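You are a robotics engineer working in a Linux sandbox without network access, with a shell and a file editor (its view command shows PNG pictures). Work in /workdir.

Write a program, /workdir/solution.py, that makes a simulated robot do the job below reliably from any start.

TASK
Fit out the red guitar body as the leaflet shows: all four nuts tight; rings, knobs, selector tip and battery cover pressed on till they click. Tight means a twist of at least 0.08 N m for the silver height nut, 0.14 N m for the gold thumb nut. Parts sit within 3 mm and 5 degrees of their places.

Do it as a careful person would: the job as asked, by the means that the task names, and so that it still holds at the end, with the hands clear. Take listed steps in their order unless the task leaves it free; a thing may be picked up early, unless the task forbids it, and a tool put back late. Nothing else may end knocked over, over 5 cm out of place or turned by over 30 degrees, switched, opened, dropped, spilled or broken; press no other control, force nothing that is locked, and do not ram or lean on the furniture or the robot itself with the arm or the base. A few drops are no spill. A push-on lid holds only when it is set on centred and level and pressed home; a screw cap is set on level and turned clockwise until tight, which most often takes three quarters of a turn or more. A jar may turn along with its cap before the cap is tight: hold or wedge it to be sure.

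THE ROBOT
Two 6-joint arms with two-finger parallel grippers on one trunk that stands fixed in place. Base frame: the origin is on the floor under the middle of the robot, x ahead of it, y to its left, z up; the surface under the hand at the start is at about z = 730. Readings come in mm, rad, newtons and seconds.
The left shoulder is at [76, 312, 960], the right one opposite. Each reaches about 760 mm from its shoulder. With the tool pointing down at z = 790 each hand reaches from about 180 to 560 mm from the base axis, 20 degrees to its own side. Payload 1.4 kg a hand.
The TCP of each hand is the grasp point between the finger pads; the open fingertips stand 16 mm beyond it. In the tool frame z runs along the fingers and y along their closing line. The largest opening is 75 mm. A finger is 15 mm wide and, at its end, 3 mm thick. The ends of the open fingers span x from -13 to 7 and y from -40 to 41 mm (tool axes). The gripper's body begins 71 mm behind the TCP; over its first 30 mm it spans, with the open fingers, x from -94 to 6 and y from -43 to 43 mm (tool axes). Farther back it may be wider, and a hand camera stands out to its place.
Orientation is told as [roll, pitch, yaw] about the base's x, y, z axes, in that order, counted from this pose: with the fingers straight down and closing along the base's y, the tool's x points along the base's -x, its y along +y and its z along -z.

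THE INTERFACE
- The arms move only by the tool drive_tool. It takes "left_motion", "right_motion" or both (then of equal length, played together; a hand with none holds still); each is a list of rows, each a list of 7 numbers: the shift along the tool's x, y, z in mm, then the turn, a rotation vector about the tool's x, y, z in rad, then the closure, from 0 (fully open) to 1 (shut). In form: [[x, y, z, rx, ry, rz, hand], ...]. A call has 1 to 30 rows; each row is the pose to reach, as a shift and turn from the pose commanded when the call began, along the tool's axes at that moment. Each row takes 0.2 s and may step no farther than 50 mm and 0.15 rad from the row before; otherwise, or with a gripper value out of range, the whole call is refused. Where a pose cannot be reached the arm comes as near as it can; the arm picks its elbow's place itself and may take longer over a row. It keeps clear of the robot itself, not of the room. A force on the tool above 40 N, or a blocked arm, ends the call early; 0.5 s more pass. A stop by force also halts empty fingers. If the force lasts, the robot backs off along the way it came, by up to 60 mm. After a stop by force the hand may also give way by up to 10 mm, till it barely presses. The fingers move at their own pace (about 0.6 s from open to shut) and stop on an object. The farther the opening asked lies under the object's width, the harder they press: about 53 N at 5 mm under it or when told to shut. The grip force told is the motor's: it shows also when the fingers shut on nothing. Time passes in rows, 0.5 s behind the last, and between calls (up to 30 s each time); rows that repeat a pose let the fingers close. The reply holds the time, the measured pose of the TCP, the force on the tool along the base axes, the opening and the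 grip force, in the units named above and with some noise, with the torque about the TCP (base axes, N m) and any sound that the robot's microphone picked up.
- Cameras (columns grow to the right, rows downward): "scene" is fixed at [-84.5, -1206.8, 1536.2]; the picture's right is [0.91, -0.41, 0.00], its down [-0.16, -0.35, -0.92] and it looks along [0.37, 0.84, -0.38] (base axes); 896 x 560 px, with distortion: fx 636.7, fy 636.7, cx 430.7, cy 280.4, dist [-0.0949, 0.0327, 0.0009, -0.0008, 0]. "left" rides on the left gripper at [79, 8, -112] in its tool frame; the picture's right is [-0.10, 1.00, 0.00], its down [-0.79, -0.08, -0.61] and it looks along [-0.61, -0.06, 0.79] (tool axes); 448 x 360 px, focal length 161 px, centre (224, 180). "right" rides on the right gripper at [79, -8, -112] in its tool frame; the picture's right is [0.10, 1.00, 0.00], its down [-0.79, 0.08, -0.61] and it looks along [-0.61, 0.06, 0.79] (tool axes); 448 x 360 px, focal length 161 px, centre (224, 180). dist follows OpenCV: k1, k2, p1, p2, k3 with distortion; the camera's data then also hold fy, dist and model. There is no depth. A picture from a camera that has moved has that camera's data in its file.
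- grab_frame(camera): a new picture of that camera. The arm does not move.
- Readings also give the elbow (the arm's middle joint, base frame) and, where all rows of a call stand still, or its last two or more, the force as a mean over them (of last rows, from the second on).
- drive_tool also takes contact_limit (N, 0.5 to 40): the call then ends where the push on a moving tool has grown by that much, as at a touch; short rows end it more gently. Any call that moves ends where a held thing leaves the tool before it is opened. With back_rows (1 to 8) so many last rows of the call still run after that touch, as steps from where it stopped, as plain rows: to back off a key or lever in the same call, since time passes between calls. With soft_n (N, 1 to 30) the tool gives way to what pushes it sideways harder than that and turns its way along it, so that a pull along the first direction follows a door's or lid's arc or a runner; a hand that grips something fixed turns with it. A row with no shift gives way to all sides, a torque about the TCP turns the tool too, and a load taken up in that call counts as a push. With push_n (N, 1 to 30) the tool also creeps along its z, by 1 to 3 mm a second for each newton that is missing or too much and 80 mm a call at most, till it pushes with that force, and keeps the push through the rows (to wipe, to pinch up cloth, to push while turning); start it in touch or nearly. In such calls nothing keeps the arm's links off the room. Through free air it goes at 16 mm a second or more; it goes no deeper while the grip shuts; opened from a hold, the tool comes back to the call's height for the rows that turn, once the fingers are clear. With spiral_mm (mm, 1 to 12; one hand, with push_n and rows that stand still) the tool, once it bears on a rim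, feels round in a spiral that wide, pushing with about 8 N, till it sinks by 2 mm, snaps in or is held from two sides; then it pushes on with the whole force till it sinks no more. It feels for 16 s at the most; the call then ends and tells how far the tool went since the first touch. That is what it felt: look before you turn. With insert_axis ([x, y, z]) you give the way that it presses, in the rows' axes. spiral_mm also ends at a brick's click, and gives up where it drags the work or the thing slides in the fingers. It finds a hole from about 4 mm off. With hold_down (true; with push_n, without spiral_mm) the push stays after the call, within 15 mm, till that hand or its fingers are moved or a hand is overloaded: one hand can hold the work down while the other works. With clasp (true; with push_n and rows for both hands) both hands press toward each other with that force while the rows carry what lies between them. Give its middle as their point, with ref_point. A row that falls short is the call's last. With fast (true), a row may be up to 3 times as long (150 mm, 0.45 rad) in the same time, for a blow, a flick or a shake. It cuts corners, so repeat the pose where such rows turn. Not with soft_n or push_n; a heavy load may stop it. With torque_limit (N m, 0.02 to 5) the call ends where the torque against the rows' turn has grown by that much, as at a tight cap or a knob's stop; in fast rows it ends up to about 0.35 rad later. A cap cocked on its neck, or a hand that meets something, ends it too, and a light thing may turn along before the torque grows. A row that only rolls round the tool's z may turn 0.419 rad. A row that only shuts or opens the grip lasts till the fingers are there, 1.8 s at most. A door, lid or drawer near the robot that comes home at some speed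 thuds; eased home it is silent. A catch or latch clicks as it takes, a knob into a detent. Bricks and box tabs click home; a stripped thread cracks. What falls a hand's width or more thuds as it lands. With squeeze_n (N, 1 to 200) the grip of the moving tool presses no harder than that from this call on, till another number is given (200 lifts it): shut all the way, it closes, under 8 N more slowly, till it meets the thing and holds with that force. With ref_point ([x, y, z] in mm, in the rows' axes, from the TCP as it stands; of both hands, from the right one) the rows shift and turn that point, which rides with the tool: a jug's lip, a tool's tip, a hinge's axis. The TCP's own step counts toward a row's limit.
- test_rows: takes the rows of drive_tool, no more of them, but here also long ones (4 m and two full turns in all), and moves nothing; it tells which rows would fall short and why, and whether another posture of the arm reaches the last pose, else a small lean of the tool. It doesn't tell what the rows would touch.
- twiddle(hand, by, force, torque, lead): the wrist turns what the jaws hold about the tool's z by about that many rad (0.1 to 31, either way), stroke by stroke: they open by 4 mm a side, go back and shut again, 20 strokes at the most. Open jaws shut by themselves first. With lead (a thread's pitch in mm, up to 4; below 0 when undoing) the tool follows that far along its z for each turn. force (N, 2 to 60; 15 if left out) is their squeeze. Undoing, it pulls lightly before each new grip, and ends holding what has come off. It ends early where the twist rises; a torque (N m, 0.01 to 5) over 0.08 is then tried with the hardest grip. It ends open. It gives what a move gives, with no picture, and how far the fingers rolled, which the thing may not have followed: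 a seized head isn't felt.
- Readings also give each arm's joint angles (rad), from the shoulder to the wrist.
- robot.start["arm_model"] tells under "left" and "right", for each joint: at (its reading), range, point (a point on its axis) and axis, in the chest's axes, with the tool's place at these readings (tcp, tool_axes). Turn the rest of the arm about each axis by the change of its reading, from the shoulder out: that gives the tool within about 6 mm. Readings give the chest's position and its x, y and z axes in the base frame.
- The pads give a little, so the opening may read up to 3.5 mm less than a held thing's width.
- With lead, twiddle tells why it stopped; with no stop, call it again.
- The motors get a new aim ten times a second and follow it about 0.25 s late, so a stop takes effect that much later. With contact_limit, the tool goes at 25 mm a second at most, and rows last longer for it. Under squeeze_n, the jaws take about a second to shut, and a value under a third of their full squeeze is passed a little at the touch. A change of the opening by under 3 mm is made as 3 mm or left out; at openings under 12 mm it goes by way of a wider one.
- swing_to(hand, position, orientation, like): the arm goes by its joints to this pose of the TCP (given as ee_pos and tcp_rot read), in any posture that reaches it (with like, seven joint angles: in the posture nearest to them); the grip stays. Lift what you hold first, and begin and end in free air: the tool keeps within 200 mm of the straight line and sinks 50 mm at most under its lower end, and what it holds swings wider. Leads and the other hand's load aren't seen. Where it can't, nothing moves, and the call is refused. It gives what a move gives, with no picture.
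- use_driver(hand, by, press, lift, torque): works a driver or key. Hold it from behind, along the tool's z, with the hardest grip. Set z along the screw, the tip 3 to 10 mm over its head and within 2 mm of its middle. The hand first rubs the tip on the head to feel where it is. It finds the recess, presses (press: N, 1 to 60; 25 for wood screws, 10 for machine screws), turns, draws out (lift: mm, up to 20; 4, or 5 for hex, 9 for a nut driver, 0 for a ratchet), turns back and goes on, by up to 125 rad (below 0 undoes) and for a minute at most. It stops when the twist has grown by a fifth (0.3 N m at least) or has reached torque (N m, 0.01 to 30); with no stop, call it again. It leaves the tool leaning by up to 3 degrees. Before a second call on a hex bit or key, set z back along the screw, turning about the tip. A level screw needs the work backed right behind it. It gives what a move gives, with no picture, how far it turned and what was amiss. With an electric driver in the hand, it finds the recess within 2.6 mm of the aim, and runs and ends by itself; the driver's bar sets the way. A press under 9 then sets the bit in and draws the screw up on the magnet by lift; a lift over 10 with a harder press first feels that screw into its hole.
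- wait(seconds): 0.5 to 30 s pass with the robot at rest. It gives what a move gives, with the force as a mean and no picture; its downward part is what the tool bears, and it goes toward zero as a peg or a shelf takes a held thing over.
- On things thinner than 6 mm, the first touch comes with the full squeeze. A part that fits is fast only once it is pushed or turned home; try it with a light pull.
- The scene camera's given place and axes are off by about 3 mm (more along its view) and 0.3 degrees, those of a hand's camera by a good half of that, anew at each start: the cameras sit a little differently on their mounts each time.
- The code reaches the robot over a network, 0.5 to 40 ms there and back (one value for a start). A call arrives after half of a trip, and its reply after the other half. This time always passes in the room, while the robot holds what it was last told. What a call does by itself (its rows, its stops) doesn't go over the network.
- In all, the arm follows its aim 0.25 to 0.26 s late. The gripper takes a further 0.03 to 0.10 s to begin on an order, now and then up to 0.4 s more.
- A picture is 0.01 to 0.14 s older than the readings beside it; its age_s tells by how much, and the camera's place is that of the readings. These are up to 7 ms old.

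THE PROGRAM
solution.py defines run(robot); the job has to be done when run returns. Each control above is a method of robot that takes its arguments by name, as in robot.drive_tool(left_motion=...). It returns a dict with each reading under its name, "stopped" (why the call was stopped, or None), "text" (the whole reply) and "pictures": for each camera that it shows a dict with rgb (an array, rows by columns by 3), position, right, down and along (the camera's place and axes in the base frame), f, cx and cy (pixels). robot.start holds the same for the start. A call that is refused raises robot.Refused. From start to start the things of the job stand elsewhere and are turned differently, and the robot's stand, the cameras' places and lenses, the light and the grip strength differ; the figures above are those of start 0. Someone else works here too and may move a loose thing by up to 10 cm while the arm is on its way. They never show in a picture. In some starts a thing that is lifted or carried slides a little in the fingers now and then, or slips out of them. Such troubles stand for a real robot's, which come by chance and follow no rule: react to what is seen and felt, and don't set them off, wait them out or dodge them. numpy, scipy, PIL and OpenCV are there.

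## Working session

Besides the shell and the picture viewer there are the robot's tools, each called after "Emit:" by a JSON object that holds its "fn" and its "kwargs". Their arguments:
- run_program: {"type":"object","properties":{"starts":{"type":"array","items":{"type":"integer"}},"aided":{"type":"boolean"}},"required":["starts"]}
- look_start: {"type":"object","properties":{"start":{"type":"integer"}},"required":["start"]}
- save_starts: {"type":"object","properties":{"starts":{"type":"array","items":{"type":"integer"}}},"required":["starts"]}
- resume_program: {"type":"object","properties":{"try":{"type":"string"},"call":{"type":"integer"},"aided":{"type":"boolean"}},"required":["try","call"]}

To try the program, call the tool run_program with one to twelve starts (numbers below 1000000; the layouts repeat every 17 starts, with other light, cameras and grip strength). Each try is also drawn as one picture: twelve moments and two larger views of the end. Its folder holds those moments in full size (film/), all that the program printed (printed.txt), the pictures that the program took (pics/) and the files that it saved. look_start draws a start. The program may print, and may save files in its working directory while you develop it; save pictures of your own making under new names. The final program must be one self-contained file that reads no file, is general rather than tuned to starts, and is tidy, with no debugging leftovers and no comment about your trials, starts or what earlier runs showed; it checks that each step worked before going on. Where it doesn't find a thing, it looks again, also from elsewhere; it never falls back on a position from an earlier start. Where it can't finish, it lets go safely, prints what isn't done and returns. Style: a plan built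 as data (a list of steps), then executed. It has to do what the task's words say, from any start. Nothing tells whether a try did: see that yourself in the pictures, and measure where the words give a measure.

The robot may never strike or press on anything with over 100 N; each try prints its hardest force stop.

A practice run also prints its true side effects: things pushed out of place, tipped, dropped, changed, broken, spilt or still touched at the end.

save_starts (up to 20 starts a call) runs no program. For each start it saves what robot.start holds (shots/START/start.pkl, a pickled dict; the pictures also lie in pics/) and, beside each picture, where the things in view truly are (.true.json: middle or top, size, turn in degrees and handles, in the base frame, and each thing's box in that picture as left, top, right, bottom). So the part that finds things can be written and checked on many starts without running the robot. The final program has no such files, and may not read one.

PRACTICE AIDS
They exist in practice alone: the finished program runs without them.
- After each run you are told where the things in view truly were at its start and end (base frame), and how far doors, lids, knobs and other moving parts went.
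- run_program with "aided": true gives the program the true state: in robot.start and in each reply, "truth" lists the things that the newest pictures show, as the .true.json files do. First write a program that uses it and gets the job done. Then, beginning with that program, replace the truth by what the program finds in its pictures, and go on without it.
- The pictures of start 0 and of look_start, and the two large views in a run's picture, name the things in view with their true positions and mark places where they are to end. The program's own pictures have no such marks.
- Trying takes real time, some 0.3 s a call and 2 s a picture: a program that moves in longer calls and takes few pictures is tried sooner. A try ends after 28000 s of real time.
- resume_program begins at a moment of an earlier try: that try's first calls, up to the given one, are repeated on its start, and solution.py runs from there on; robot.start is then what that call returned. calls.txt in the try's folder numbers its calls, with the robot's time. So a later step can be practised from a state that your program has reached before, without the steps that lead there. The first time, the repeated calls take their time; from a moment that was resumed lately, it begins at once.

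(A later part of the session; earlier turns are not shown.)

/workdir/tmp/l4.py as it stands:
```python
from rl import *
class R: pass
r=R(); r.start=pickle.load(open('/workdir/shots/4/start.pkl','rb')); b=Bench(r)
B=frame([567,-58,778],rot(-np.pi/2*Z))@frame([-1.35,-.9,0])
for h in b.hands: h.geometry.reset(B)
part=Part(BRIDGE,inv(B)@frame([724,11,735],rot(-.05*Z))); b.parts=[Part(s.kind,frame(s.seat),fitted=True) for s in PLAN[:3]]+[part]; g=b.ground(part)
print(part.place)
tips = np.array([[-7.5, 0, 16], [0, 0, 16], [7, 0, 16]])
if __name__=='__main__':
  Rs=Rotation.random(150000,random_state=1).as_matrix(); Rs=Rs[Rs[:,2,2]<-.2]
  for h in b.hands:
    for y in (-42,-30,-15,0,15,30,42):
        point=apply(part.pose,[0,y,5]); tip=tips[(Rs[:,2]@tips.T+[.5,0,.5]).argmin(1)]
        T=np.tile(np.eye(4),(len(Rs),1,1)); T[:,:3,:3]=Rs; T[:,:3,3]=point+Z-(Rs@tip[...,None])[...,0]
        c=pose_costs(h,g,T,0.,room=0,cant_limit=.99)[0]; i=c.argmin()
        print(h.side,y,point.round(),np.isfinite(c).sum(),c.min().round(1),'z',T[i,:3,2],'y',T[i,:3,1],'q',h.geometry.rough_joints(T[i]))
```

```bash
cd /workdir && sed -n 1,310p dev/70_act.py
```

```text
# ---------------------------------------------------------------- handling the parts

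HOVER = 42.0  # how far over a grasp the hand takes its last look
NUT_TURNS = 6  # from the first thread to the stop
FREE_TWIST = 0.17  # about the most (N m) that the joints' friction adds to the twist that is read
OFFSETS = np.stack(np.meshgrid(*[np.arange(-8, 8.1, 0.25)] * 2), -1)  # by which a load may miss its hole
SIDE_VIEWS = ((-30, 0, 230, 0.3, 0.9, 0), (-60, 0, 210, 0.1, 1.5, 0.3), (0, -30, 210, 0.6, 0.4, -0.3),
              (-40, 0, 200, 0, -0.5, 0.3), (-30, 0, 220, 0.4, -1.4, -0.1), (-60, -20, 190, 0.7, -0.3, 0.1))
SURVEY = ((0, -190), (220, -140), (430, -140), (430, 90), (240, 90), (60, 140))  # mirrored for the left hand


class Bench:
    """The two hands, what is known of the parts, and the skills to handle them."""

    def __init__(self, robot):
        self.hands = [Hand(robot, side) for side in ("left", "right")]
        self.parts, self.busy, self.chart, self.bare = [], None, None, Ground([])
        self.body_marks = {name: (shape, np.eye(4)) for name, shape in {**POCKETS, "posts": POSTS}.items()}
        self.trying, self.failed = None, []  # tool poses
        self.doubts = []  # the kinds and places that a close look did not bear out
        self.set_down = []  # the poses in which plain parts were left on the board

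    @property
    def clicks(self):
        return sum(hand.clicks for hand in self.hands)

    def ground(self, part):
        """Everything but this part, what else it may have been taken for, and mere glimpses on the body."""
        def counts(other):
            near = np.linalg.norm(other.place - part.place) < 0.6 * (other.kind.girth + part.kind.girth)
            same = near and (other.kind is RING) == (part.kind is RING) or other.kind is part.kind and part.kind.count == 1
            return other.fitted or not (same or other.seen_at > 0 and other.place[2] > 0)

        return Ground([other for other in self.parts if other is not part and counts(other)], self.failed)

    def loosen(self, board, body):
        for hand in self.hands:
            hand.geometry.loosen(board, body)

    def use(self, hand):
        """Get the other hand out of the way."""
        if self.busy not in (None, hand):
            self.busy.travel(PARKED, 0)
        self.busy = hand

    # Looking

    def screens(self):
        return FIXTURES + [(part.kind.shape, part.pose) for part in self.parts if part.fitted]

    def marks(self, body=np.eye(4)):
        return [(shape, body @ T) for shape, T in self.body_marks.values()]

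    def look(self, hand):
        """A picture that puts the hand into the frame of the board."""
        view, geometry, screens = hand.look(), hand.geometry, self.screens()
        body = learn_from(hand, view, self.marks(), screens, on_body=True)
        learn_from(hand, view, BOARD_MARKS, screens)
        marks = BOARD_MARKS + ([] if body is None else self.marks(geometry.marks(True)))
        result = fit([view], marks, np.eye(4), geometry.doubt(hand.q, hand.lag), (3, 2), screens=screens)
        if result.score > 0.5 and result.amount > 20:
            hand.align(view, result.pose)
        return view

    def look_at_body(self, hand):
        """A picture that puts the hand into the frame of the body, which may just have been pushed."""
        self.loosen(0, 0.7)
        view, geometry, screens = hand.look(), hand.geometry, self.screens()
        body, expected = learn_from(hand, view, self.marks(), screens, on_body=True), geometry.marks(True)
        cov = geometry.doubt(hand.q, hand.lag, on_body=True) + BODY_PLAY
        hand.align(view, expected if body is None else fit([view], self.marks(), body, cov, (3, 2), expected, screens).pose)
        return view

    def watch(self, hand, keep=None):
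        """Look, and bring the list of the loose parts, but for one to keep, in line with what is seen."""
        view = self.look(hand)
        self.chart.add(view, self.screens())
        earlier, self.parts = self.parts, [part for part in self.parts if part.fitted or part is keep]
        for kind in KINDS:
            taken = [part.place for part in self.parts if part.kind is kind]
            spare = min(2, sum(other is kind for other, _ in self.doubts))
            for spot in self.chart.spots(kind, taken, kind.count - len(taken) + spare):
                same = [part for part in earlier if part.kind is kind and part not in self.parts
                        and np.linalg.norm((part.place - spot)[:2]) < 14 + 0.3 * kind.radius]
                part = same[0] if same else Part(kind, resting(kind, np.eye(3), spot))
                self.parts.append(part)
                self.follow(part, view, spot)
        return view

    def follow(self, part, view, spot):
        """Find the pose of a part that was charted at a spot anew, if it is seen from much nearer, or has been moved."""
        kind, distance = part.kind, np.linalg.norm(view.eye - spot)
        nearer, astray = distance < 0.75 * part.seen_at, np.linalg.norm((part.place - spot)[:2]) > 6 + 0.1 * kind.radius
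        if distance < 330 and view.shows(spot[None] + 7 * Z, 12)[0]:
            likeness = Likeness(kind, [view], spot)
            if nearer or astray and likeness.of(part.pose) < 0.2:
                pose = locate(kind, [view], self.bare, spot, False)
                if nearer or likeness.of(pose) > 0.4:
                    say(f"    {kind.name} has moved from {part.place} to {pose[:3, 3]}") if not nearer else None
                    part.pose, part.seen_at = self.right_way(kind, pose), distance

    def face(self, hand, target, distance, *angles, floor=SAFE_Z):
        """Turn a hand's camera on a spot; False if the arm can't."""
        goal = hand.reachable_gaze(np.array(target, float), distance, *angles, floor=floor)
        if goal is not None:
            self.use(hand)
            hand.opening = FULL_OPENING
            hand.travel(goal, 4)
        return goal is not None

    def watch_spot(self, hand, *how, **options):
        return self.watch(hand) if self.face(hand, *how, **options) else None

    def survey(self, hand, turn=0.0):
        for x, y in SURVEY:
            self.watch_spot(hand, (-hand.chain.mirror * x, y, BOARD_Z - BODY_Z), 240, 0.1, turn)

    def start_up(self):
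        """Let each arm learn where it truly is over the body, and find the parts."""
        for hand in sorted(self.hands, key=lambda hand: hand.q[0]):
            hand.travel(PARKED, 0)
        for hand in self.hands:
            self.use(hand)
            hand.relax()
            hand.geometry.fit_mount([hand.robot.start["pictures"][hand.side]], FULL_OPENING)
            find_body(hand, BOARD_MARKS + self.marks())
            hand.ground, self.chart = self.bare, self.chart or Chart(self.bare, hand.geometry.body)
            for x, y, *how in SIDE_VIEWS:
                self.watch_spot(hand, (x, y, 0), *how)
            self.survey(hand)

    def nearest_hand(self, place):
        return min(self.hands, key=lambda hand: np.linalg.norm(place - hand.shoulder) - 60 * (hand is self.busy))

    def find(self, kind, near=None):
        """A loose part of this kind; if none is known, the bench is searched again from other sides."""
        def doubts(part):
            return sum(other is kind and np.linalg.norm(place - part.place) < 30 for other, place in self.doubts)

        for turn in (0.9, -0.9, 0.0, None):
            loose = [part for part in self.parts if part.kind is kind and not part.fitted and doubts(part) < 4]
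            if loose:
                return min(loose, key=lambda part: doubts(part) + (0 if near is None else min(np.linalg.norm(part.place - near) / 60, 1.5)))
            if turn is not None:
                say(f"  searching for the {kind.name}")
                self.chart.weight *= 0.1
                self.doubts = []
                for hand in sorted(self.hands, key=lambda hand: hand is not self.busy):
                    self.watch_spot(hand, (-40, 0, 0), 220, 0.1, turn)
                    self.survey(hand, turn)
        raise Trouble(f"no {kind.name} was found")

    def right_way(self, kind, pose):
        """A plain part is taken to lie as it was set down; else to be upright, or to have toppled off a step."""
        place, axis = pose[:3, 3], pose[:3, 2]
        top = axis[2] + 0.02 * (self.bare.height((place - 25 * axis)[:2]) - self.bare.height((place + 25 * axis)[:2]))
        top += sum(4 * T[:3, 2] @ axis for T in self.set_down if np.linalg.norm(T[:3, 3] - place) < 45)
        return pose @ OVER if kind.plain and top < 0 else pose

    def examine(self, part, views, ground):
        """Find a loose part's pose in these views; False unless they all show it there."""
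        kind = part.kind
        pose = self.right_way(kind, locate(kind, views, ground, part.place))
        likeness = np.array([Likeness(kind, [view], pose[:3, 3]).of(pose) for view in views])
        edges = np.array([fit([view], kind.shape, pose, spread(0.5, 0.01), (2,)).score for view in views])
        shown = ((likeness > max(0.15, 0.3 * likeness.max())) | (edges > 0.5)).all()
        shown &= (likeness + 2 * np.maximum(edges - 0.6, 0)).max() > 0.15
        shown &= kind.gilt[0] <= max(gilding(kind, view, pose) for view in views) <= kind.gilt[1]
        note(tag="examine", kind=kind.name, spot=part.place.copy(), pose=pose, shown=shown, views=[(view.n, view.pose, view.tool) for view in views], parts=[(other.kind.name, other.pose) for other in self.parts if other.fitted])
        part.pose, part.seen_at = (pose, 0) if shown else (part.pose, 200)
        say(f"  seen {likeness.round(2).tolist()} {edges.round(2).tolist()} {pose[:3, 3]} T{np.degrees(angle(pose[:3, 2], Z)):.0f} {against_truth(self.busy, Part(kind, pose))}")
        return shown

    # Taking and setting down

    def sight(self, step, goal, near, move_cost):
        """Look at a loose part from aside and from over it; gives the part and the move that takes it."""
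        kind, hand, blocked = step.kind, None, 0
        for turn in (0.8, -0.8, 0.0) * 3:
            part = self.find(kind, near)
            if hand is None or np.linalg.norm(part.place - near) > 60:
                hand = self.nearest_hand(part.place)
            near, move = part.place, None
            views = [self.watch_spot(hand, near, 175, 0.0, turn, floor=near[2] + 45)]
            if views[0] is None:
                self.chart.forget(kind, near, kind.radius + 20)
                self.parts.remove(part)
            for _ in range(4):
                ground, planned = self.ground(part), part.pose
                if part not in self.parts:
                    break
                if not self.examine(part, views[-3:], ground):
                    if len(views) == 1 or not self.examine(part, views[-1:], ground):
                        self.doubts.append((kind, near))
                        break
                    del views[:-1]
                pose = kind.nearest(part.pose, planned)
                if move and apart(pose, planned, 25) < 2.5:
                    move.tool = pose @ inv(planned) @ move.tool
                    return part, move
                earlier, move = move, plan_move(self.hands, ground, part, step, goal, hand, move_cost)
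                if move is None:
                    blocked += 1
                    if blocked % 2 == 0:
                        near = self.slide(part)
                    break
                if move.hand is not hand:
                    hand = move.hand
                    break
                if earlier and apart(earlier.tool, move.tool) < 20:
                    return part, move
                hand.opening, self.trying = ground.opening(hand.geometry, move.tool, move.width), move.tool
                hand.travel(raised(move.tool, HOVER), 3)
                views.append(self.watch(hand, part))
        raise Trouble(f"no way was found to take the {kind.name}")

    def touch(self, hand, tool, look):
        """Set shut fingers on a thing."""
        self.use(hand)
        hand.opening, self.trying = 0.0, tool
        hand.travel(raised(tool, HOVER), 3)
        look(hand)
        hand.settle(raised(tool, 12), 1.5)
        hand.glide(tool)

    def slide(self, part):
        """Draw a part that can't be taken where it lies over the bench; gives where it should be then."""
        plan = plan_slide(self.hands, self.ground(part), part)
        if plan is None:
            raise Trouble(f"there is no room to take the {part.kind.name}")
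        shift, hand, tool = plan
        say(f"  slide by {shift} {hand.side} tilt {np.degrees(angle(tool[:3, 2], -Z)):.0f}")
        self.touch(hand, tool, self.look)
        for share in np.linspace(0, 1, int(np.linalg.norm(shift) / 40) + 2):
            miss = hand.glide(frame(share * shift) @ tool, 4 * (0.5 * unit(share * shift) - Z), shake=())
            say(f"    miss {miss[:3]} {reading(hand)}")
        hand.rise(HOVER)
        self.chart.forget(part.kind, part.place, part.kind.radius + 25)
        self.parts.remove(part)
        self.watch_spot(hand, part.place + shift, 230)
        return part.place + shift

    def pick(self, part, move):
        hand, self.trying = move.hand, move.tool
        hand.opening = self.ground(part).opening(hand.geometry, move.tool, move.width)
        miss = hand.come_down(move.tool, 20, 1.5)
        say(f"  {hand.side} tilt {np.degrees(angle(move.tool[:3, 2], -Z)):.0f} final {move.final} opening {hand.opening:.0f} miss {miss[:3]}")
        if np.linalg.norm(miss) > 4:
            raise Trouble(f"the fingers did not get round the {part.kind.name}")
        hand.grip(0, squeeze_n=200)
        say(f"  width {hand.width} of {move.width}")
        if not -3.6 < hand.width - move.width < 2.5 or hand.width < 1:
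            raise Trouble(f"the {part.kind.name} did not lie between the fingers as planned")
        hand.load, hand.hold = part, inv(move.tool) @ part.pose
        hand.hold[::2, 3] = (inv(hand.pose) @ part.pose)[::2, 3]
        hand.grasp = hand.hold
        self.set_down = [T for T in self.set_down if np.linalg.norm(T[:3, 3] - part.place) > 45]
        self.chart.forget(part.kind, part.place, part.kind.radius + 25)
        hand.rise(35)
        self.trying = None
        self.refit_load(hand, self.look(hand))

    def refit_load(self, hand, view):
        """Bring the hold up to date with a picture; gives how far the load has moved in the fingers."""
        part, start, R = hand.load, view.tool @ hand.hold, view.tool[:3, :3]
        sight = unit(start[:3, 3] - view.eye)
        cov = in_axes(R, spread([1.2, 0.5, 1.2], [0.01, 0.02, 0.015]))
        cov[:3, :3] -= 0.9 * np.outer(cov[:3, :3] @ sight, cov[:3, :3] @ sight) / (sight @ cov[:3, :3] @ sight)
        result = fit([view], part.kind.shape, start, cov, (4, 3, 2), view.tool @ hand.grasp)
        likeness, steps = Likeness(part.kind, [view], start[:3, 3]), RANDOM.normal(size=(300, 2))
        slid = evolve(likeness, Rotation.from_rotvec(steps[:, :1] * 0.15 * R[:, 1]).as_matrix() @ start[:3, :3],
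                      start[:3, 3] + steps[:, 1:] * 4 * Z, 1.5 * Z, 0.06 * R[:, 1], (1.2, 1.2, 0.5, 0.5, 0.5), along=True)
        other = fit([view], part.kind.shape, slid, cov, (2, 2))
        gain = likeness.of(other.pose) - likeness.of(result.pose)
        if gain > 0.15 and other.score > result.score + 0.08 and other.found > 1.2 * result.found:
            result, hand.grasp = other, inv(view.tool) @ other.pose
        moved = apart(start, result.pose, part.kind.radius)
        note(tag="load", twist=twist_to(hand.hold, inv(view.tool) @ result.pose), score=result.score, pose=result.pose, view=view.pose, kind=part.kind.name)
        if result.score > 0.3:
            hand.hold = inv(view.tool) @ result.pose
        part.pose = view.tool @ hand.hold
        say(f"    load {result.score:.2f} found {result.found:.0f}/{other.found:.0f} value {likeness.of(result.pose):.2f} gain {gain:.2f} moved {moved:.1f} {against_truth(hand, part)}")
        return moved

    def put(self, hand, target, drop=4):
        """Set the load down on the bench, aslant if it has to be and will fall upright."""
        part = hand.load
        kind, ground = part.kind, self.ground(part)
        spot = np.r_[target[:2, 3], ground.height(target[:2, 3])]
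        slants = np.linspace(-1, 1, 17) * kind.topple * (target[2, 2] > 0.9)
        turns = [target @ alike @ frame(R=rot(slant * hand.hold[1, :3])) for slant in slants for alike in kind.alike]
        tools = np.array([resting(kind, T[:3, :3], spot) for T in turns]) @ inv(hand.hold)
        cost, lift = pose_costs(hand, ground, tools, hand.width, drop, spare=0.02)
        cost += 5 * np.abs(slants).repeat(len(kind.alike))
        if not np.isfinite(cost.min()):
            raise Trouble(f"the {kind.name} can't be set down in this hold")
        tool = raised(tools[cost.argmin()], lift[cost.argmin()])
        hand.travel(raised(tool, HOVER), 3)
        self.watch(hand, part)
        if self.ground(part).height(apply(tool @ hand.hold, kind.skin)[:, :2]).max() > spot[2] + 1:
            raise Trouble(f"the place to set the {kind.name} down was taken")
        self.trying = tool
        hand.settle(raised(tool, 14), 2.5)
        miss = hand.glide(tool)
        say(f"  put at {spot} tilt {np.degrees(angle(tool[:3, 2], -Z)):.0f} slant {np.degrees(slants[cost.argmin() // len(kind.alike)]):.0f} lift {lift[cost.argmin()]:.1f} miss {miss[:3]}")
        if miss[2] > 6:
            hand.rise(HOVER)
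            raise Trouble(f"something was in the way of setting the {kind.name} down")
```

```bash
cd /workdir && sed -n 311,610p dev/70_act.py; cat exp/full.py
```

```text
        part.pose, part.seen_at, self.trying = resting(kind, target[:3, :3], spot), np.inf, None
        self.let_go(hand)
        self.set_down += [part.pose] * kind.plain
        self.chart.expect(part)
        hand.rise(HOVER)
        self.watch(hand)
        return spot

    def let_go(self, hand):
        part, hand.load = hand.load, None
        for opening in (hand.width + 5, self.ground(part).opening(hand.geometry, hand.pose, hand.width + 1)):
            hand.grip(opening)

    def fetch(self, step, goal):
        """Take a part in a hold in which it can be fitted, setting it down between holds if need be; gives the hand."""
        near = None
        for moves in range(7):
            part, move = self.sight(step, goal, near, MOVE_COST * (1 + moves))
            self.pick(part, move)
            if move.final:
                return move.hand
            near = self.put(move.hand, move.target)
        raise Trouble(f"no good hold of the {step.kind.name} was found")

    def recover(self):
        """After a trouble, rise clear, and set a part that is still held down on the bench."""
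        hand = self.busy
        hand.relax()
        self.loosen(1.5, 1.5)
        if hand.load and hand.width < 1:
            say("  lost the load")
            self.parts.remove(hand.load)
            hand.load = None
        elif self.trying is not None:
            self.failed.append(self.trying)
        place, self.trying = hand.pose[:3, 3], None
        if hand.load is None and hand.opening == 0:
            hand.grip(hand.width + 2 * LEAST_ROOM, squeeze_n=200)
        with contextlib.suppress(Trouble):
            hand.rise(max(-hand.headroom(hand.pose), 5))
        if hand.load is None:
            self.watch_spot(hand, [*place[:2], BOARD_Z - BODY_Z], 230)
            return
        self.refit_load(hand, self.look(hand))
        kind = hand.load.kind
        targets = self.ground(hand.load).rests(kind, hand.geometry.body, kind.lies)
        targets = sorted(targets, key=lambda T: np.linalg.norm(T[:3, 3] - place) - 300 * T[2, 2])
        for drop, target in itertools.product((4, 15), targets):
            with contextlib.suppress(Trouble):
                if hand.load:
                    self.put(hand, target, drop)

    # Fitting

    def refit_base(self, hand, view, part):
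        cov = spread([1.0, 1.0, 0.3], [0.003, 0.003, 0.02]) + hand.geometry.doubt(hand.q, hand.lag, part.place)
        starts = [frame(shift * X) @ part.pose for shift in (0, -3, 3, -6, 6)]
        result = max((fit([view], part.kind.shape, start, cov, (3, 2, 2), screens=self.screens()) for start in starts),
                     key=lambda result: result.found * np.exp(-0.5 * (apart(result.pose, part.pose) / 25) ** 2))
        note(tag="fit", score=result.score, pose=result.pose, view=view.pose, kind=part.kind.name)
        say(f"    base {result.score:.2f} {result.pose[:3, 3]}")
        return result.pose if result.score > 0.4 else part.pose

    def insert(self, hand, step, base):
        """Bring the load over its place and dab it on the rim, each time where the hole most likely is, till it sinks in."""
        part = hand.load
        tools = step.goal(base) @ part.kind.placings @ inv(hand.hold)
        cost, lift = pose_costs(hand, self.ground(part), tools, hand.width, step.drop + 1, spare=0.02)
        if not np.isfinite(cost.min()):
            raise Trouble(f"the {part.kind.name} can't be brought to its place in this hold")
        tool, lift = tools[cost.argmin()], lift[cost.argmin()]
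        goal, self.trying = tool @ hand.hold, tool
        say(f"  fitting at tilt {np.degrees(angle(tool[:3, 2], -Z)):.0f} lift {lift:.1f}")

        def aim():
            view = self.look_at_body(hand)
            moved = self.refit_load(hand, view)
            shift = self.refit_base(hand, view, base) @ inv(base.pose) if base else np.eye(4)
            return frame(apply(shift, goal[:3, 3]), levelled(shift, 0)[:3, :3] @ goal[:3, :3]) @ inv(hand.hold), moved

        top, enough, jams, clicks = step.entry, min(0.6 * step.entry, 5.0), 0, self.clicks
        shallow = top < 6  # such a part is known to be in only by its click, or against the rim's height as it was felt
        hand.travel(raised(tool, top + 24), 3)
        hand.settle(raised(aim()[0], top + 11), 2)
        belief = fresh = hole_chances(unit(goal[:3, 3] - apply(tool, hand.geometry.mount[:3, 3])))
        for attempt in range(22):
            tool, moved = aim()
            belief = fresh if moved > 2.5 else belief
            feeling = shallow and not step.clicks and attempt == 0
            offset = 4.5 * unit(tool[:2, 1]) if feeling else OFFSETS.reshape(-1, 2)[cv2.GaussianBlur(belief, (0, 0), 3).argmax()]
            landed, now = self.dab(hand, tool, offset, top)
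            say(f"  dab {attempt} aim {offset} top {top:.1f} landed {landed} now {now}")
            entered = now[2] < top - enough and np.linalg.norm(now[:2]) < 9 and not feeling
            if entered and part.kind.plain:
                hand.wiggle()
                say(f"    then {hand.pose[2, 3] - tool[2, 3]:.1f}")
                if hand.pose[2, 3] - tool[2, 3] < min(top - step.entry - step.thread / 2, -1):
                    self.reject(hand, hand.hold)
            if step.clicks and self.clicks == clicks and (entered or shallow):
                hand.press(step.clicks)
            if self.clicks > clicks:
                return
            jams += entered and not (shallow and step.clicks)
            if entered and not step.clicks and (self.sink(hand, tool, lift) or jams > 1):
                return
            belief = belief * (1 - 0.6 * np.exp(-(((OFFSETS - landed[:2]) ** 2).sum(-1) / 1.2 ** 2) ** 2))
            top = now[2] if feeling else max(top, min(now[2], top + 2))
            hand.glide(raised(hand.pose, tool[2, 3] + top + 9 - hand.pose[2, 3]), shake=())
            if jams > 4:
                break
        raise Trouble(f"the {part.kind.name} did not go in")

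    def reject(self, hand, hold):
        """Give up a nut that has slid past its thread: it is held upside down."""
        hand.hold = hand.grasp = hold @ OVER
        hand.load.fitted, hand.load.turned, self.trying = False, 0.0, None
        raise Trouble(f"the {hand.load.kind.name} found no thread that way up")

    def dab(self, hand, tool, offset, top):
        """Come down on one spot and stir; gives where the tool landed and where it got to, from its goal."""
        hand.settle(hand.over(frame(tool[:3, 3] + [*offset, top], tool[:3, :3]), 8), 1.0)
        clicks = self.clicks
        hand.dip(hand.pose[2, 3] - tool[2, 3] - top + 5)
        landed = now = twist_to(tool, hand.pose)[:3]
        for _ in range(4):
            if now[2] < top - 6 or self.clicks > clicks:
                break
            hand.wiggle()
            before, now = now, twist_to(tool, hand.pose)[:3]
            if before[2] - now[2] < 0.7:
                break
        return landed, now

    def sink(self, hand, tool, lift):
        """Lower a load that has entered its hole, as far as the fingers can follow; False if it sticks."""
        goal = frame([*hand.pose[:2, 3], tool[2, 3] + lift], tool[:3, :3])
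        left = hand.glide(raised(goal, -1.5))[2] - 1.5 if hand.pose[2, 3] > goal[2, 3] + 2 else 0
        for force in (2, 4, 6, 8):
            say(f"  sink left {left:.1f} {reading(hand)}")
            if left < 1.5:
                break
            hand.wiggle(force, 4)
            left = hand.pose[2, 3] - goal[2, 3]
        return left < 4

    def place(self, step):
        """Fetch a part, put it in its place, press it on if it is to click, and let go; gives the part."""
        base = next((part for part in self.parts if part.fitted and part.kind is step.on), None)
        hand = self.fetch(step, step.goal(base))
        self.doubts = []
        part, clicks = hand.load, self.clicks
        try:
            self.insert(hand, step, base)
        except Trouble:
            if not step.clicks or self.clicks <= clicks:
                raise
        part.pose = step.goal(base) if step.kind.round else step.kind.nearest(step.goal(base), hand.pose @ hand.hold)
        part.seat, part.fitted, self.trying = frame(step.seat), True, None
        self.let_go(hand)
        hand.rise(HOVER)
        return part

    def inspect(self, part, home):
        """Where a part truly sits that should be at home, from one view or, in doubt, from more; None if it is not there."""
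        hand, kind, views = self.busy, part.kind, []
        for turn in (None, 1.2, -1.2):
            if turn is None or self.face(hand, home[:3, 3], 150, 0.2, turn):
                views.append(self.look_at_body(hand))
                seated = fit(views, kind.shape, home, spread([1, 1, 0.5], [0.005, 0.005, 0.02]), (3, 2, 2), home, self.screens())
                others = [fit(views, kind.shape, raised(home, high), spread([1, 1, 4], [0.05, 0.05, 0.02]), (3, 2, 2), home,
                              self.screens()) for high in (3, 7, 12)]
                other = max(others, key=lambda result: result.found)
                best = other if other.score > seated.score + 0.1 and other.found > 1.15 * seated.found else seated
                note(tag="fit", score=best.score, pose=best.pose, view=views[-1].pose, kind=kind.name)
                say(f"  inspect {seated.score:.2f}/{other.score:.2f} found {seated.found:.0f}/{other.found:.0f} like {Likeness(kind, views, home[:3, 3]).of(best.pose):.2f} off {twist_to(home, best.pose) * [1, 1, 1, 57, 57, 57]} {truth_only(hand, part)}")
                if best.score > 0.4 and sits(kind, best.pose, home):
                    break
        return best.pose if best.score > 0.4 or Likeness(kind, views, home[:3, 3]).of(best.pose) > 0 else None

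    def poke(self, part, side):
        """Press on a part's top, toward this side, with shut fingers."""
        point = top_of(part, side)
        _, hand, tool = plan_touch(self.hands, self.ground(part), point)
        if hand is not None:
            say(f"  poke at {point} {hand.side} tilt {np.degrees(angle(tool[:3, 2], -Z)):.0f}")
            self.touch(hand, tool, self.look_at_body)
            hand.wiggle(5, 2)
            say(f"    felt {hand.pose[2, 3] - tool[2, 3]:.1f}")
            hand.rise(HOVER)
            hand.grip(40)

    def make_sure(self, part, step):
        """See that a part that has not clicked sits in its place; if not, help it down, or give it up as loose."""
        home = part.pose
        for side in (0 * X, X, -X, None):
            pose = home if step.clicks or part.turned else self.inspect(part, home)
            if pose is not None and sits(part.kind, pose, home):
                if step.covers:
                    part.pose = levelled(pose, home[2, 3])
                    self.body_marks[step.covers] = (part.kind.shape, part.pose)
                return
            if pose is None or side is None:
                break
            uphill = unit(-pose[:3, 2] * [1, 1, 0] + 0.05 * side) * (pose[2, 2] < 0.997 or side.any())
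            part.pose = pose
            try:
                self.poke(part, 0.6 * part.kind.radius * uphill)
            finally:
                part.pose = home
        self.parts.remove(part)
        raise Trouble(f"the {part.kind.name} did not come to sit in its place")

    def tighten(self, nut, step):
        """Screw a nut down, stroke by stroke, till it resists with more than its twist in two grips running."""
        plan = plan_stroke(self.hands, self.ground(nut), nut)
        if plan is None:
            raise Trouble(f"no way was found to turn the {nut.kind.name}")
        hand, tool, arc = plan
        centre, width, whole = nut.seat[:3, 3], nut.kind.pinches[0].width, 2 * np.pi * NUT_TURNS
        self.use(hand)
        hand.opening, self.trying = width + 2 * NUT_ROOM, tool
        hand.travel(raised(tool, HOVER), 3)
        say(f"  strokes {hand.side} tilt {np.degrees(angle(tool[:3, 2], -Z)):.0f} turn {np.degrees(arc):.0f}")
        nut.turned, firm_grips = min(nut.turned, whole), 0
        for stroke in range(int(1.3 * whole / arc) + 4):
            if stroke % 3 == 0 or nut.turned > whole - 0.5:
                self.look_at_body(hand)
            high = step.thread * max(0, 1 - (nut.turned + arc / 2) / whole)
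            start, nut.pose = raised(tool, high), raised(nut.seat, high)
            miss = hand.come_down(start, 13, 1.8)
            if np.linalg.norm(miss) > 5:
                raise Trouble(f"the fingers did not get round the {nut.kind.name}")
            hand.grip(0, squeeze_n=200)
            say(f"    miss {miss} w {hand.width} {truth_only(hand, nut)}")
            if abs(hand.width - width + 1.3) > 2.6:
                raise Trouble(f"the {nut.kind.name} was not between the fingers")
            made, firm = self.stroke(hand, nut, start, arc, step.twist, firm_grips)
            firm_grips = firm_grips + 1 if firm else 0
            hand.grip(width + 2 * NUT_ROOM)
            end = about(centre, -made) @ raised(start, 18)
            hand.glide(end, shake=(), step=8)
            if firm_grips >= (2 if nut.turned > 0.97 * whole else 4):
                hand.rise(HOVER - 18)
                self.loosen(1.0, 2.0)
                nut.pose, self.trying = nut.seat, None
                pose = None if nut.turned > 0.97 * whole else self.inspect(nut, nut.seat)
                if pose is None or pose[2, 3] < centre[2] + 2.5:
                    return
                raise Trouble(f"the {nut.kind.name} stuck before it was down")
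            hand.circle(end, centre, made)
        self.tug(hand, nut, tool)
        raise Trouble(f"the {nut.kind.name} did not come tight")

    def tug(self, hand, nut, tool):
        """Pull lightly on a nut that turns freely, and reject it if it comes up."""
        hand.come_down(tool, 13, 1.8)
        opening = hand.opening
        hand.grip(0)
        hold, low = inv(hand.pose) @ nut.seat, hand.pose[2, 3]
        hand.rise(12)
        say(f"  tug {hand.pose[2, 3] - low:.1f} w {hand.width}")
        if hand.pose[2, 3] > low + 7 and hand.width > nut.kind.girth:
            hand.load = nut
            self.reject(hand, hold)
        hand.relax()
        hand.grip(opening)

    def stroke(self, hand, nut, start, arc, twist, wary):
        """Turn a gripped nut, in small steps near its stop; gives how far, and whether it resisted with the twist."""
        centre, width, made = nut.seat[:3, 3], hand.width, 0.0
        limit = np.percentile(nut.twists + 5 * [FREE_TWIST], 85) + twist + 0.06
        while made < arc - 0.1 and abs(hand.width - width) < 2:
            free = 2 * np.pi * NUT_TURNS - 1.0 - nut.turned
            slipping = abs(hand.width - width) > 0.6
            piece = min(0.2 if wary or slipping else np.clip(free, 0.2, 1.4), arc - made)
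            felt = hand.circle(about(centre, -made) @ start, centre, -piece, 2.0)
            made, nut.turned = made + piece, nut.turned + piece
            say(f"    turned {nut.turned / 2 / np.pi:.2f} twist {felt:.2f} of {limit:.2f} w {hand.width} off {twist_to(about(centre, -made) @ start, hand.pose) * [1, 1, 1, 57, 57, 57]}")
            if felt > limit:
                return made, True
            if free > 1.4:
                nut.twists.append(felt)
        return made, False


def hole_chances(sight):
    """How likely each offset is to meet a hole; pictures are least sure along their line of sight."""
    def bell(across, along):
        cov = across ** 2 * np.eye(2) + along ** 2 * np.outer(sight[:2], sight[:2])
        return np.exp(-0.5 * (OFFSETS @ np.linalg.inv(cov) * OFFSETS).sum(-1))

    return bell(1.1, 1.2) + 0.06 * bell(2.5, 2.5) + 0.25 * bell(0.9, 5.5)


def sits(kind, pose, home):
    miss = twist_to(home, pose)
    return np.linalg.norm(miss[:3] * [0.7, 0.7, 1]) < 2.8 and np.linalg.norm(miss[3:]) < max(0.07, 2.2 / kind.radius)
CAP = 4200; T0 = time.time(); real_run = run; BENCH = []
_init = Bench.__init__
def _new(self, robot): _init(self, robot); BENCH.append(self)
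Bench.__init__ = _new
NAMES = {'black guitar pickup': BLACK_PICKUP, 'silver guitar pickup': SILVER_PICKUP, 'silver guitar bridge': BRIDGE, 'gold tailpiece': TAILPIECE, 'silver control plate': PLATE, 'pickup selector': SELECTOR, 'blue preamp battery': BATTERY, 'cream pickup ring': RING, 'silver height nut': HEIGHT_NUT, 'gold thumb nut': THUMB_NUT, 'black control knob': KNOB, 'orange selector tip': TIP, 'black battery cover': COVER}
def say(text): open('say.txt', 'a').write(text + '\n'); note(tag='say', text=text)
def extra(text): return ' | '.join(l for l in text.split('\n') if not l.startswith(('left_', 'right_', 'chest', 'head', 't:', 'left joints', 'right joints', 'truth')))[:300]
def reading(hand):
    r = hand.reply; s = hand.side
    return 'z %.1f F %s w %.1f' % (hand.pose[2, 3], r[s + '_ft_force'], hand.width)
def _true(hand, part):
    b = hand.geometry.body; B = frame([1.35, .9, 0]) @ inv(frame([467 + 50 * round((b[0, 3] - 467) / 50), 42 + 50 * round((b[1, 3] - 42) / 50), 778], rot(-np.pi / 2 * Z)))
    ts = [(apply(B, t['centre']), t) for t in hand.robot.truth or [] if NAMES.get(t['name']) is part.kind]
    return min(ts, key=lambda a: np.linalg.norm(a[0] - part.place)) if ts else (None, None)
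def against_truth(hand, part):
    p, t = _true(hand, part)
    return '' if t is None else 'err %s trueT %s' % (part.place - p, t.get('tilt'))
def truth_only(hand, part):
    if not hand.robot.start.get('truth'): return ''
    p, t = _true(hand, part)
    return '' if t is None else 'true %s yaw %s T %s' % (p, t['yaw'], t.get('tilt'))
def known_parts(bench):
    seen = SEEN; dump(None, bench.hands)
    h = bench.hands[0]; keep = h.robot.truth; h.robot.truth = list(seen.values()); out = []
    for p in bench.parts:
        q, t = _true(h, p)
        if t is not None and np.linalg.norm(q - p.place) > 8: out.append('%s off %.0f' % (p.kind.name, np.linalg.norm(q - p.place)))
    h.robot.truth = keep
    return 'body %s known %d %s' % (h.geometry.body[:2, 3], len(bench.parts), out)
def run(robot):
    robot = Rec(robot)
    try: real_run(robot)
    except Exception: say(traceback.format_exc()); print('CRASH')
    except TimeUp: say('TIME UP'); print('TIME UP')
    say('end t %.0f call %d real %.0f cpu %.0f' % (robot.t, robot.n, time.time() - T0, time.process_time()))
    dump(robot, BENCH[0].hands)
def last_stroke():
    e = [e for e in LOG if e['call'] == 'drive_tool'][-1]; r = e['reply']; side = 'left' if 'left_motion' in e['args'] else 'right'
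    return 'Tz %s F %s' % (r[side + '_wrist_torque'][2], r[side + '_ft_force'])
def last_stop():
    for e in list(LOG)[::-1][:14]:
        if e['call'] == 'drive_tool' and (e['reply']['stopped'] or 'out of reach' in e['reply']['text']): return extra(e['reply']['text'])
    return ''
FAILED, BUGS = [], []
_do_step = do_step
def do_step(bench, step):
    robot = bench.hands[0].robot
    say(f"{step.kind.name} t {robot.t:.0f} call {robot.n} real {time.time() - T0:.0f} cpu {time.process_time():.0f}"); dump(robot, bench.hands)
    if step.on in FAILED: return
    try: return _do_step(bench, step)
    except Trouble as error: say(f'  FAILED {error}'); print('FAILED', step.kind.name)
    except Exception:
        say('  BUG ' + traceback.format_exc()[-700:]); print('BUG', step.kind.name); BUGS.append(1)
        if len(BUGS) > 1: raise
        with contextlib.suppress(Trouble): bench.recover()
    FAILED.append(step.kind)
```

```bash
cd /workdir && cat tmp/l4e.py; echo ------; cat tmp/l4c.py; echo ------; cat tmp/smoke.py; echo -----; cat exp/rec.py; ls; ls tries 2>/dev/null | tail -3
```

```text
from l4 import *
top=apply(part.pose,BRIDGE.skin[BRIDGE.skin[:,2]>4.9]); tgt=part.place+5*Z
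N=400000; rng=np.random.default_rng(0)
for h in b.hands:
    h.ground=b.bare
    q=rng.uniform(h.chain.low+.1,h.chain.high-.1,(N,6)); out=tgt-h.shoulder
    Rs=Rotation.random(N,random_state=1).as_matrix(); Rs=Rs[Rs[:,2,2]<-.1]
    T=np.tile(np.eye(4),(len(Rs),1,1)); T[:,:3,:3]=Rs
    d=rng.uniform(150,330,len(Rs)); ray=unit(np.c_[rng.uniform(-1.1,1.1,len(Rs)),rng.uniform(-.9,.9,len(Rs)),np.ones(len(Rs))])
    M=h.geometry.mount; loc=M[:3,3]+d[:,None]*ray@M[:3,:3].T
    T[:,:3,3]=tgt-(Rs@loc[...,None])[...,0]
    ok=h.chain.room(h.geometry.rough_joints(T))>.08; T,d,ray=T[ok],d[ok],ray[ok]; eye=(T@M)[:,:3,3]
    ok=(eye[:,2]>60)&(T[:,2,3]>20); T,d,ray,eye=T[ok],d[ok],ray[ok],eye[ok]; print(h.side,len(T)); n=0
    for i in np.argsort(d):
        if BODY.blocks(top[::4],eye[i]).mean()>.1 or h.headroom(T[i],5)<0: continue
        v=View(dict(rgb=np.zeros((360,448,3),np.uint8),f=161,cx=224,cy=180),T[i]@M,[(s,T[i]@l) for s,l in hand_pieces(75)])
        if v.shows(top,10).mean()>.9:
            print('d %.0f'%d[i],'eye',eye[i].round(),'uv',v.project(tgt)[0].round(),'z',T[i,:3,2],'x',T[i,:3,0],'tcp',T[i,:3,3].round(),'room %.2f'%h.chain.room(h.geometry.rough_joints(T[i]))); n+=1
            if n>7: break
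------
from l4 import *
import json
NAMES = {'black guitar pickup': BLACK_PICKUP, 'silver guitar pickup': SILVER_PICKUP, 'silver guitar bridge': BRIDGE, 'gold tailpiece': TAILPIECE, 'silver control plate': PLATE, 'pickup selector': SELECTOR, 'blue preamp battery': BATTERY, 'cream pickup ring': RING, 'silver height nut': HEIGHT_NUT, 'gold thumb nut': THUMB_NUT, 'black control knob': KNOB, 'orange selector tip': TIP, 'black battery cover': COVER}
P=pickle.load(open('/workdir/data/poses.pkl','rb'))
for k,T in P.items():
    if k[0]==4 and NAMES.get(k[1]) not in (None,BRIDGE,TAILPIECE,HEIGHT_NUT): b.parts.append(Part(NAMES[k[1]],T)); print(k[1],T[:3,3].round(),k[-1])
step=PLAN[3]
for i in range(9):
    t=time.time(); g=b.ground(part); m=plan_move(b.hands,g,part,step,step.goal())
    if m: print('move',m.hand.side,m.final,m.tool[:3,2]); break
    p=plan_slide(b.hands,g,part)
    if p is None: print('none'); break
    s,h,T=p; print(part.place.round(),s.round(),h.side,T[:3,3].round(),T[:3,2],h.geometry.rough_joints(T),'clear %.1f'%g.clearance(h.geometry,T[None],0.)[0,0],'%.0fs'%(time.time()-t),flush=True); part.pose=frame(s)@part.pose
------
"runs the fitting code against a perfect arm"
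from rl import *
import lib
d=readlog('/workdir/runs/029_start119'); G=geos(d)
class R:
    start=d['start']; truth=None
    class Refused(Exception): pass
    def __init__(s): s.T={k:read_pose(s.start,k) for k in G}; s.w={k:75. for k in G}; s.rows=s.calls=0; s.tq=0; s.heard=None; s.part=20
    def rep(s):
        r={'stopped':None,'text':'','heard':s.heard}; s.heard=None; s.calls+=1
        for k,T in s.T.items(): r.update({k+'_ee_pos':T[:3,3].tolist(),k+'_tcp_rot':Rotation.from_matrix(T[:3,:3]@DOWN).as_euler('xyz').tolist(),k+'_width':s.w[k],k+'_joint angles':[0]*7,k+'_ft_force':[0,0,0],k+'_wrist_torque':[0,0,s.tq() if s.tq else 0.]})
        return r
    def drive_tool(s,**kw):
        k='left' if 'left_motion' in kw else 'right'; rows=np.array(kw[k+'_motion']); P=[np.eye(4)]+[frame(r[:3],rot(r[3:6])) for r in rows]
        m=np.array([twist_to(a,b) for a,b in zip(P,P[1:])]); assert np.linalg.norm(m[:,:3],axis=1).max()<50 and np.linalg.norm(m[:,3:],axis=1).max()<.15
        s.T[k]=s.T[k]@P[-1]; s.rows+=len(rows); s.w[k]=max(s.part-1.3,75*(1-rows[-1,6])); return s.rep()
    def swing_to(s,**kw): return s.rep()
lib.last_stop=lib.truth_only=lib.against_truth=lambda *a:''
r=R(); b=Bench(r)
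for h in b.hands: h.geometry.body=G[h.side].body; h.geometry.errors=np.r_[G[h.side].errors,0,0,0]; h.ground=b.bare; h.travel(PARKED,0)
b.look=b.look_at_body=lambda h:None; b.refit_load=lambda *a:0.; b.refit_base=lambda h,v,p:p.pose; b.inspect=lambda p,home:home
press=Hand.press
def press2(h,*a): r.heard='snap'; press(h,*a)
Hand.press=press2
def fetch(step,goal):
    part=Part(step.kind,resting(step.kind,np.eye(3),np.array([-200.,-130,-36]))); b.parts.append(part)
    m=plan_move(b.hands,b.ground(part),part,step,goal,None,1e3); b.use(m.hand); m.hand.travel(raised(m.tool,40)); r.part=m.width
    b.chart=Chart(b.bare,m.hand.geometry.body); b.pick(part,m); return m.hand
b.fetch=fetch
PLAN[4].entry=PLAN[5].entry=7; b.reject=lambda *a:print('reject')
for step in PLAN[3:]:
    n=r.rows,r.calls; r.tq=lambda:.5 if step.thread and b.parts[-1].turned>37.7 else 0.
    b.recover=lambda:1/0; do_step(b,step); print(step.kind.name,r.rows-n[0],r.calls-n[1],flush=True)
-----


import pickle, time, traceback, collections
LOG = collections.deque(maxlen=40); SEEN = {}; OUT = []
np.set_printoptions(suppress=True, precision=1, linewidth=200)
class TimeUp(BaseException): pass
def record(entry):
    if not OUT: OUT.append(open('log.pkl', 'wb'))
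    LOG.append(entry); pickle.dump(entry, OUT[0])
class Rec:
    "records every call"
    def __init__(s, robot):
        s.r, s.start, s.Refused, s.n, s.truth, s.t = robot, robot.start, robot.Refused, 0, robot.start.get('truth'), 0
        record(dict(call='start', start=robot.start))
    def __getattr__(s, name):
        def call(**kw):
            if time.time() - T0 > CAP: raise TimeUp
            rep = getattr(s.r, name)(**kw); s.n += 1; s.t = rep.get('t', s.t)
            if rep.get('truth'): s.truth = rep['truth']
            keep = dict(rep)
            if name == 'grab_frame':
                for t in rep.get('truth') or []: SEEN[(t['name'], tuple(np.round(np.array(t['centre']) / 8)))] = t
            else: keep.pop('truth', None)
            if keep.get('pictures'): keep['pictures'] = {c: {**p, 'rgb': cv2.imencode('.png', np.ascontiguousarray(p['rgb']), [cv2.IMWRITE_PNG_COMPRESSION, 1])[1]} for c, p in keep['pictures'].items()}
            record(dict(n=s.n, call=name, args=kw, reply=keep))
            return rep
        return call
def note(**kw):
    if kw.get('tag') == 'text':
        if 'heard' in kw['text']: say('    ' + kw['text'][kw['text'].index('heard'):][:60])
    elif kw.get('tag') == 'view': kw['view'].n = BENCH[0].hands[0].robot.n
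    else: record(dict(call='note', **kw))
def dump(robot, hands):
    record(dict(call='geo', geo={h.side: {k: v for k, v in h.geometry.__dict__.items() if k != 'chain'} for h in hands})); OUT[0].flush()
b.sh
bak
build.py
data
dev
dev_028
dev_030
dev_031
dev_031pre
dev_ctx6
exp
label.py
label2.py
label3.py
label4.py
label5.py
lib.py
net.py
off.py
pack.py
pics
r.sh
rl.py
runs
shots
solution.py
start0
tmp
tools.py
truthlist.py
vl.py
```

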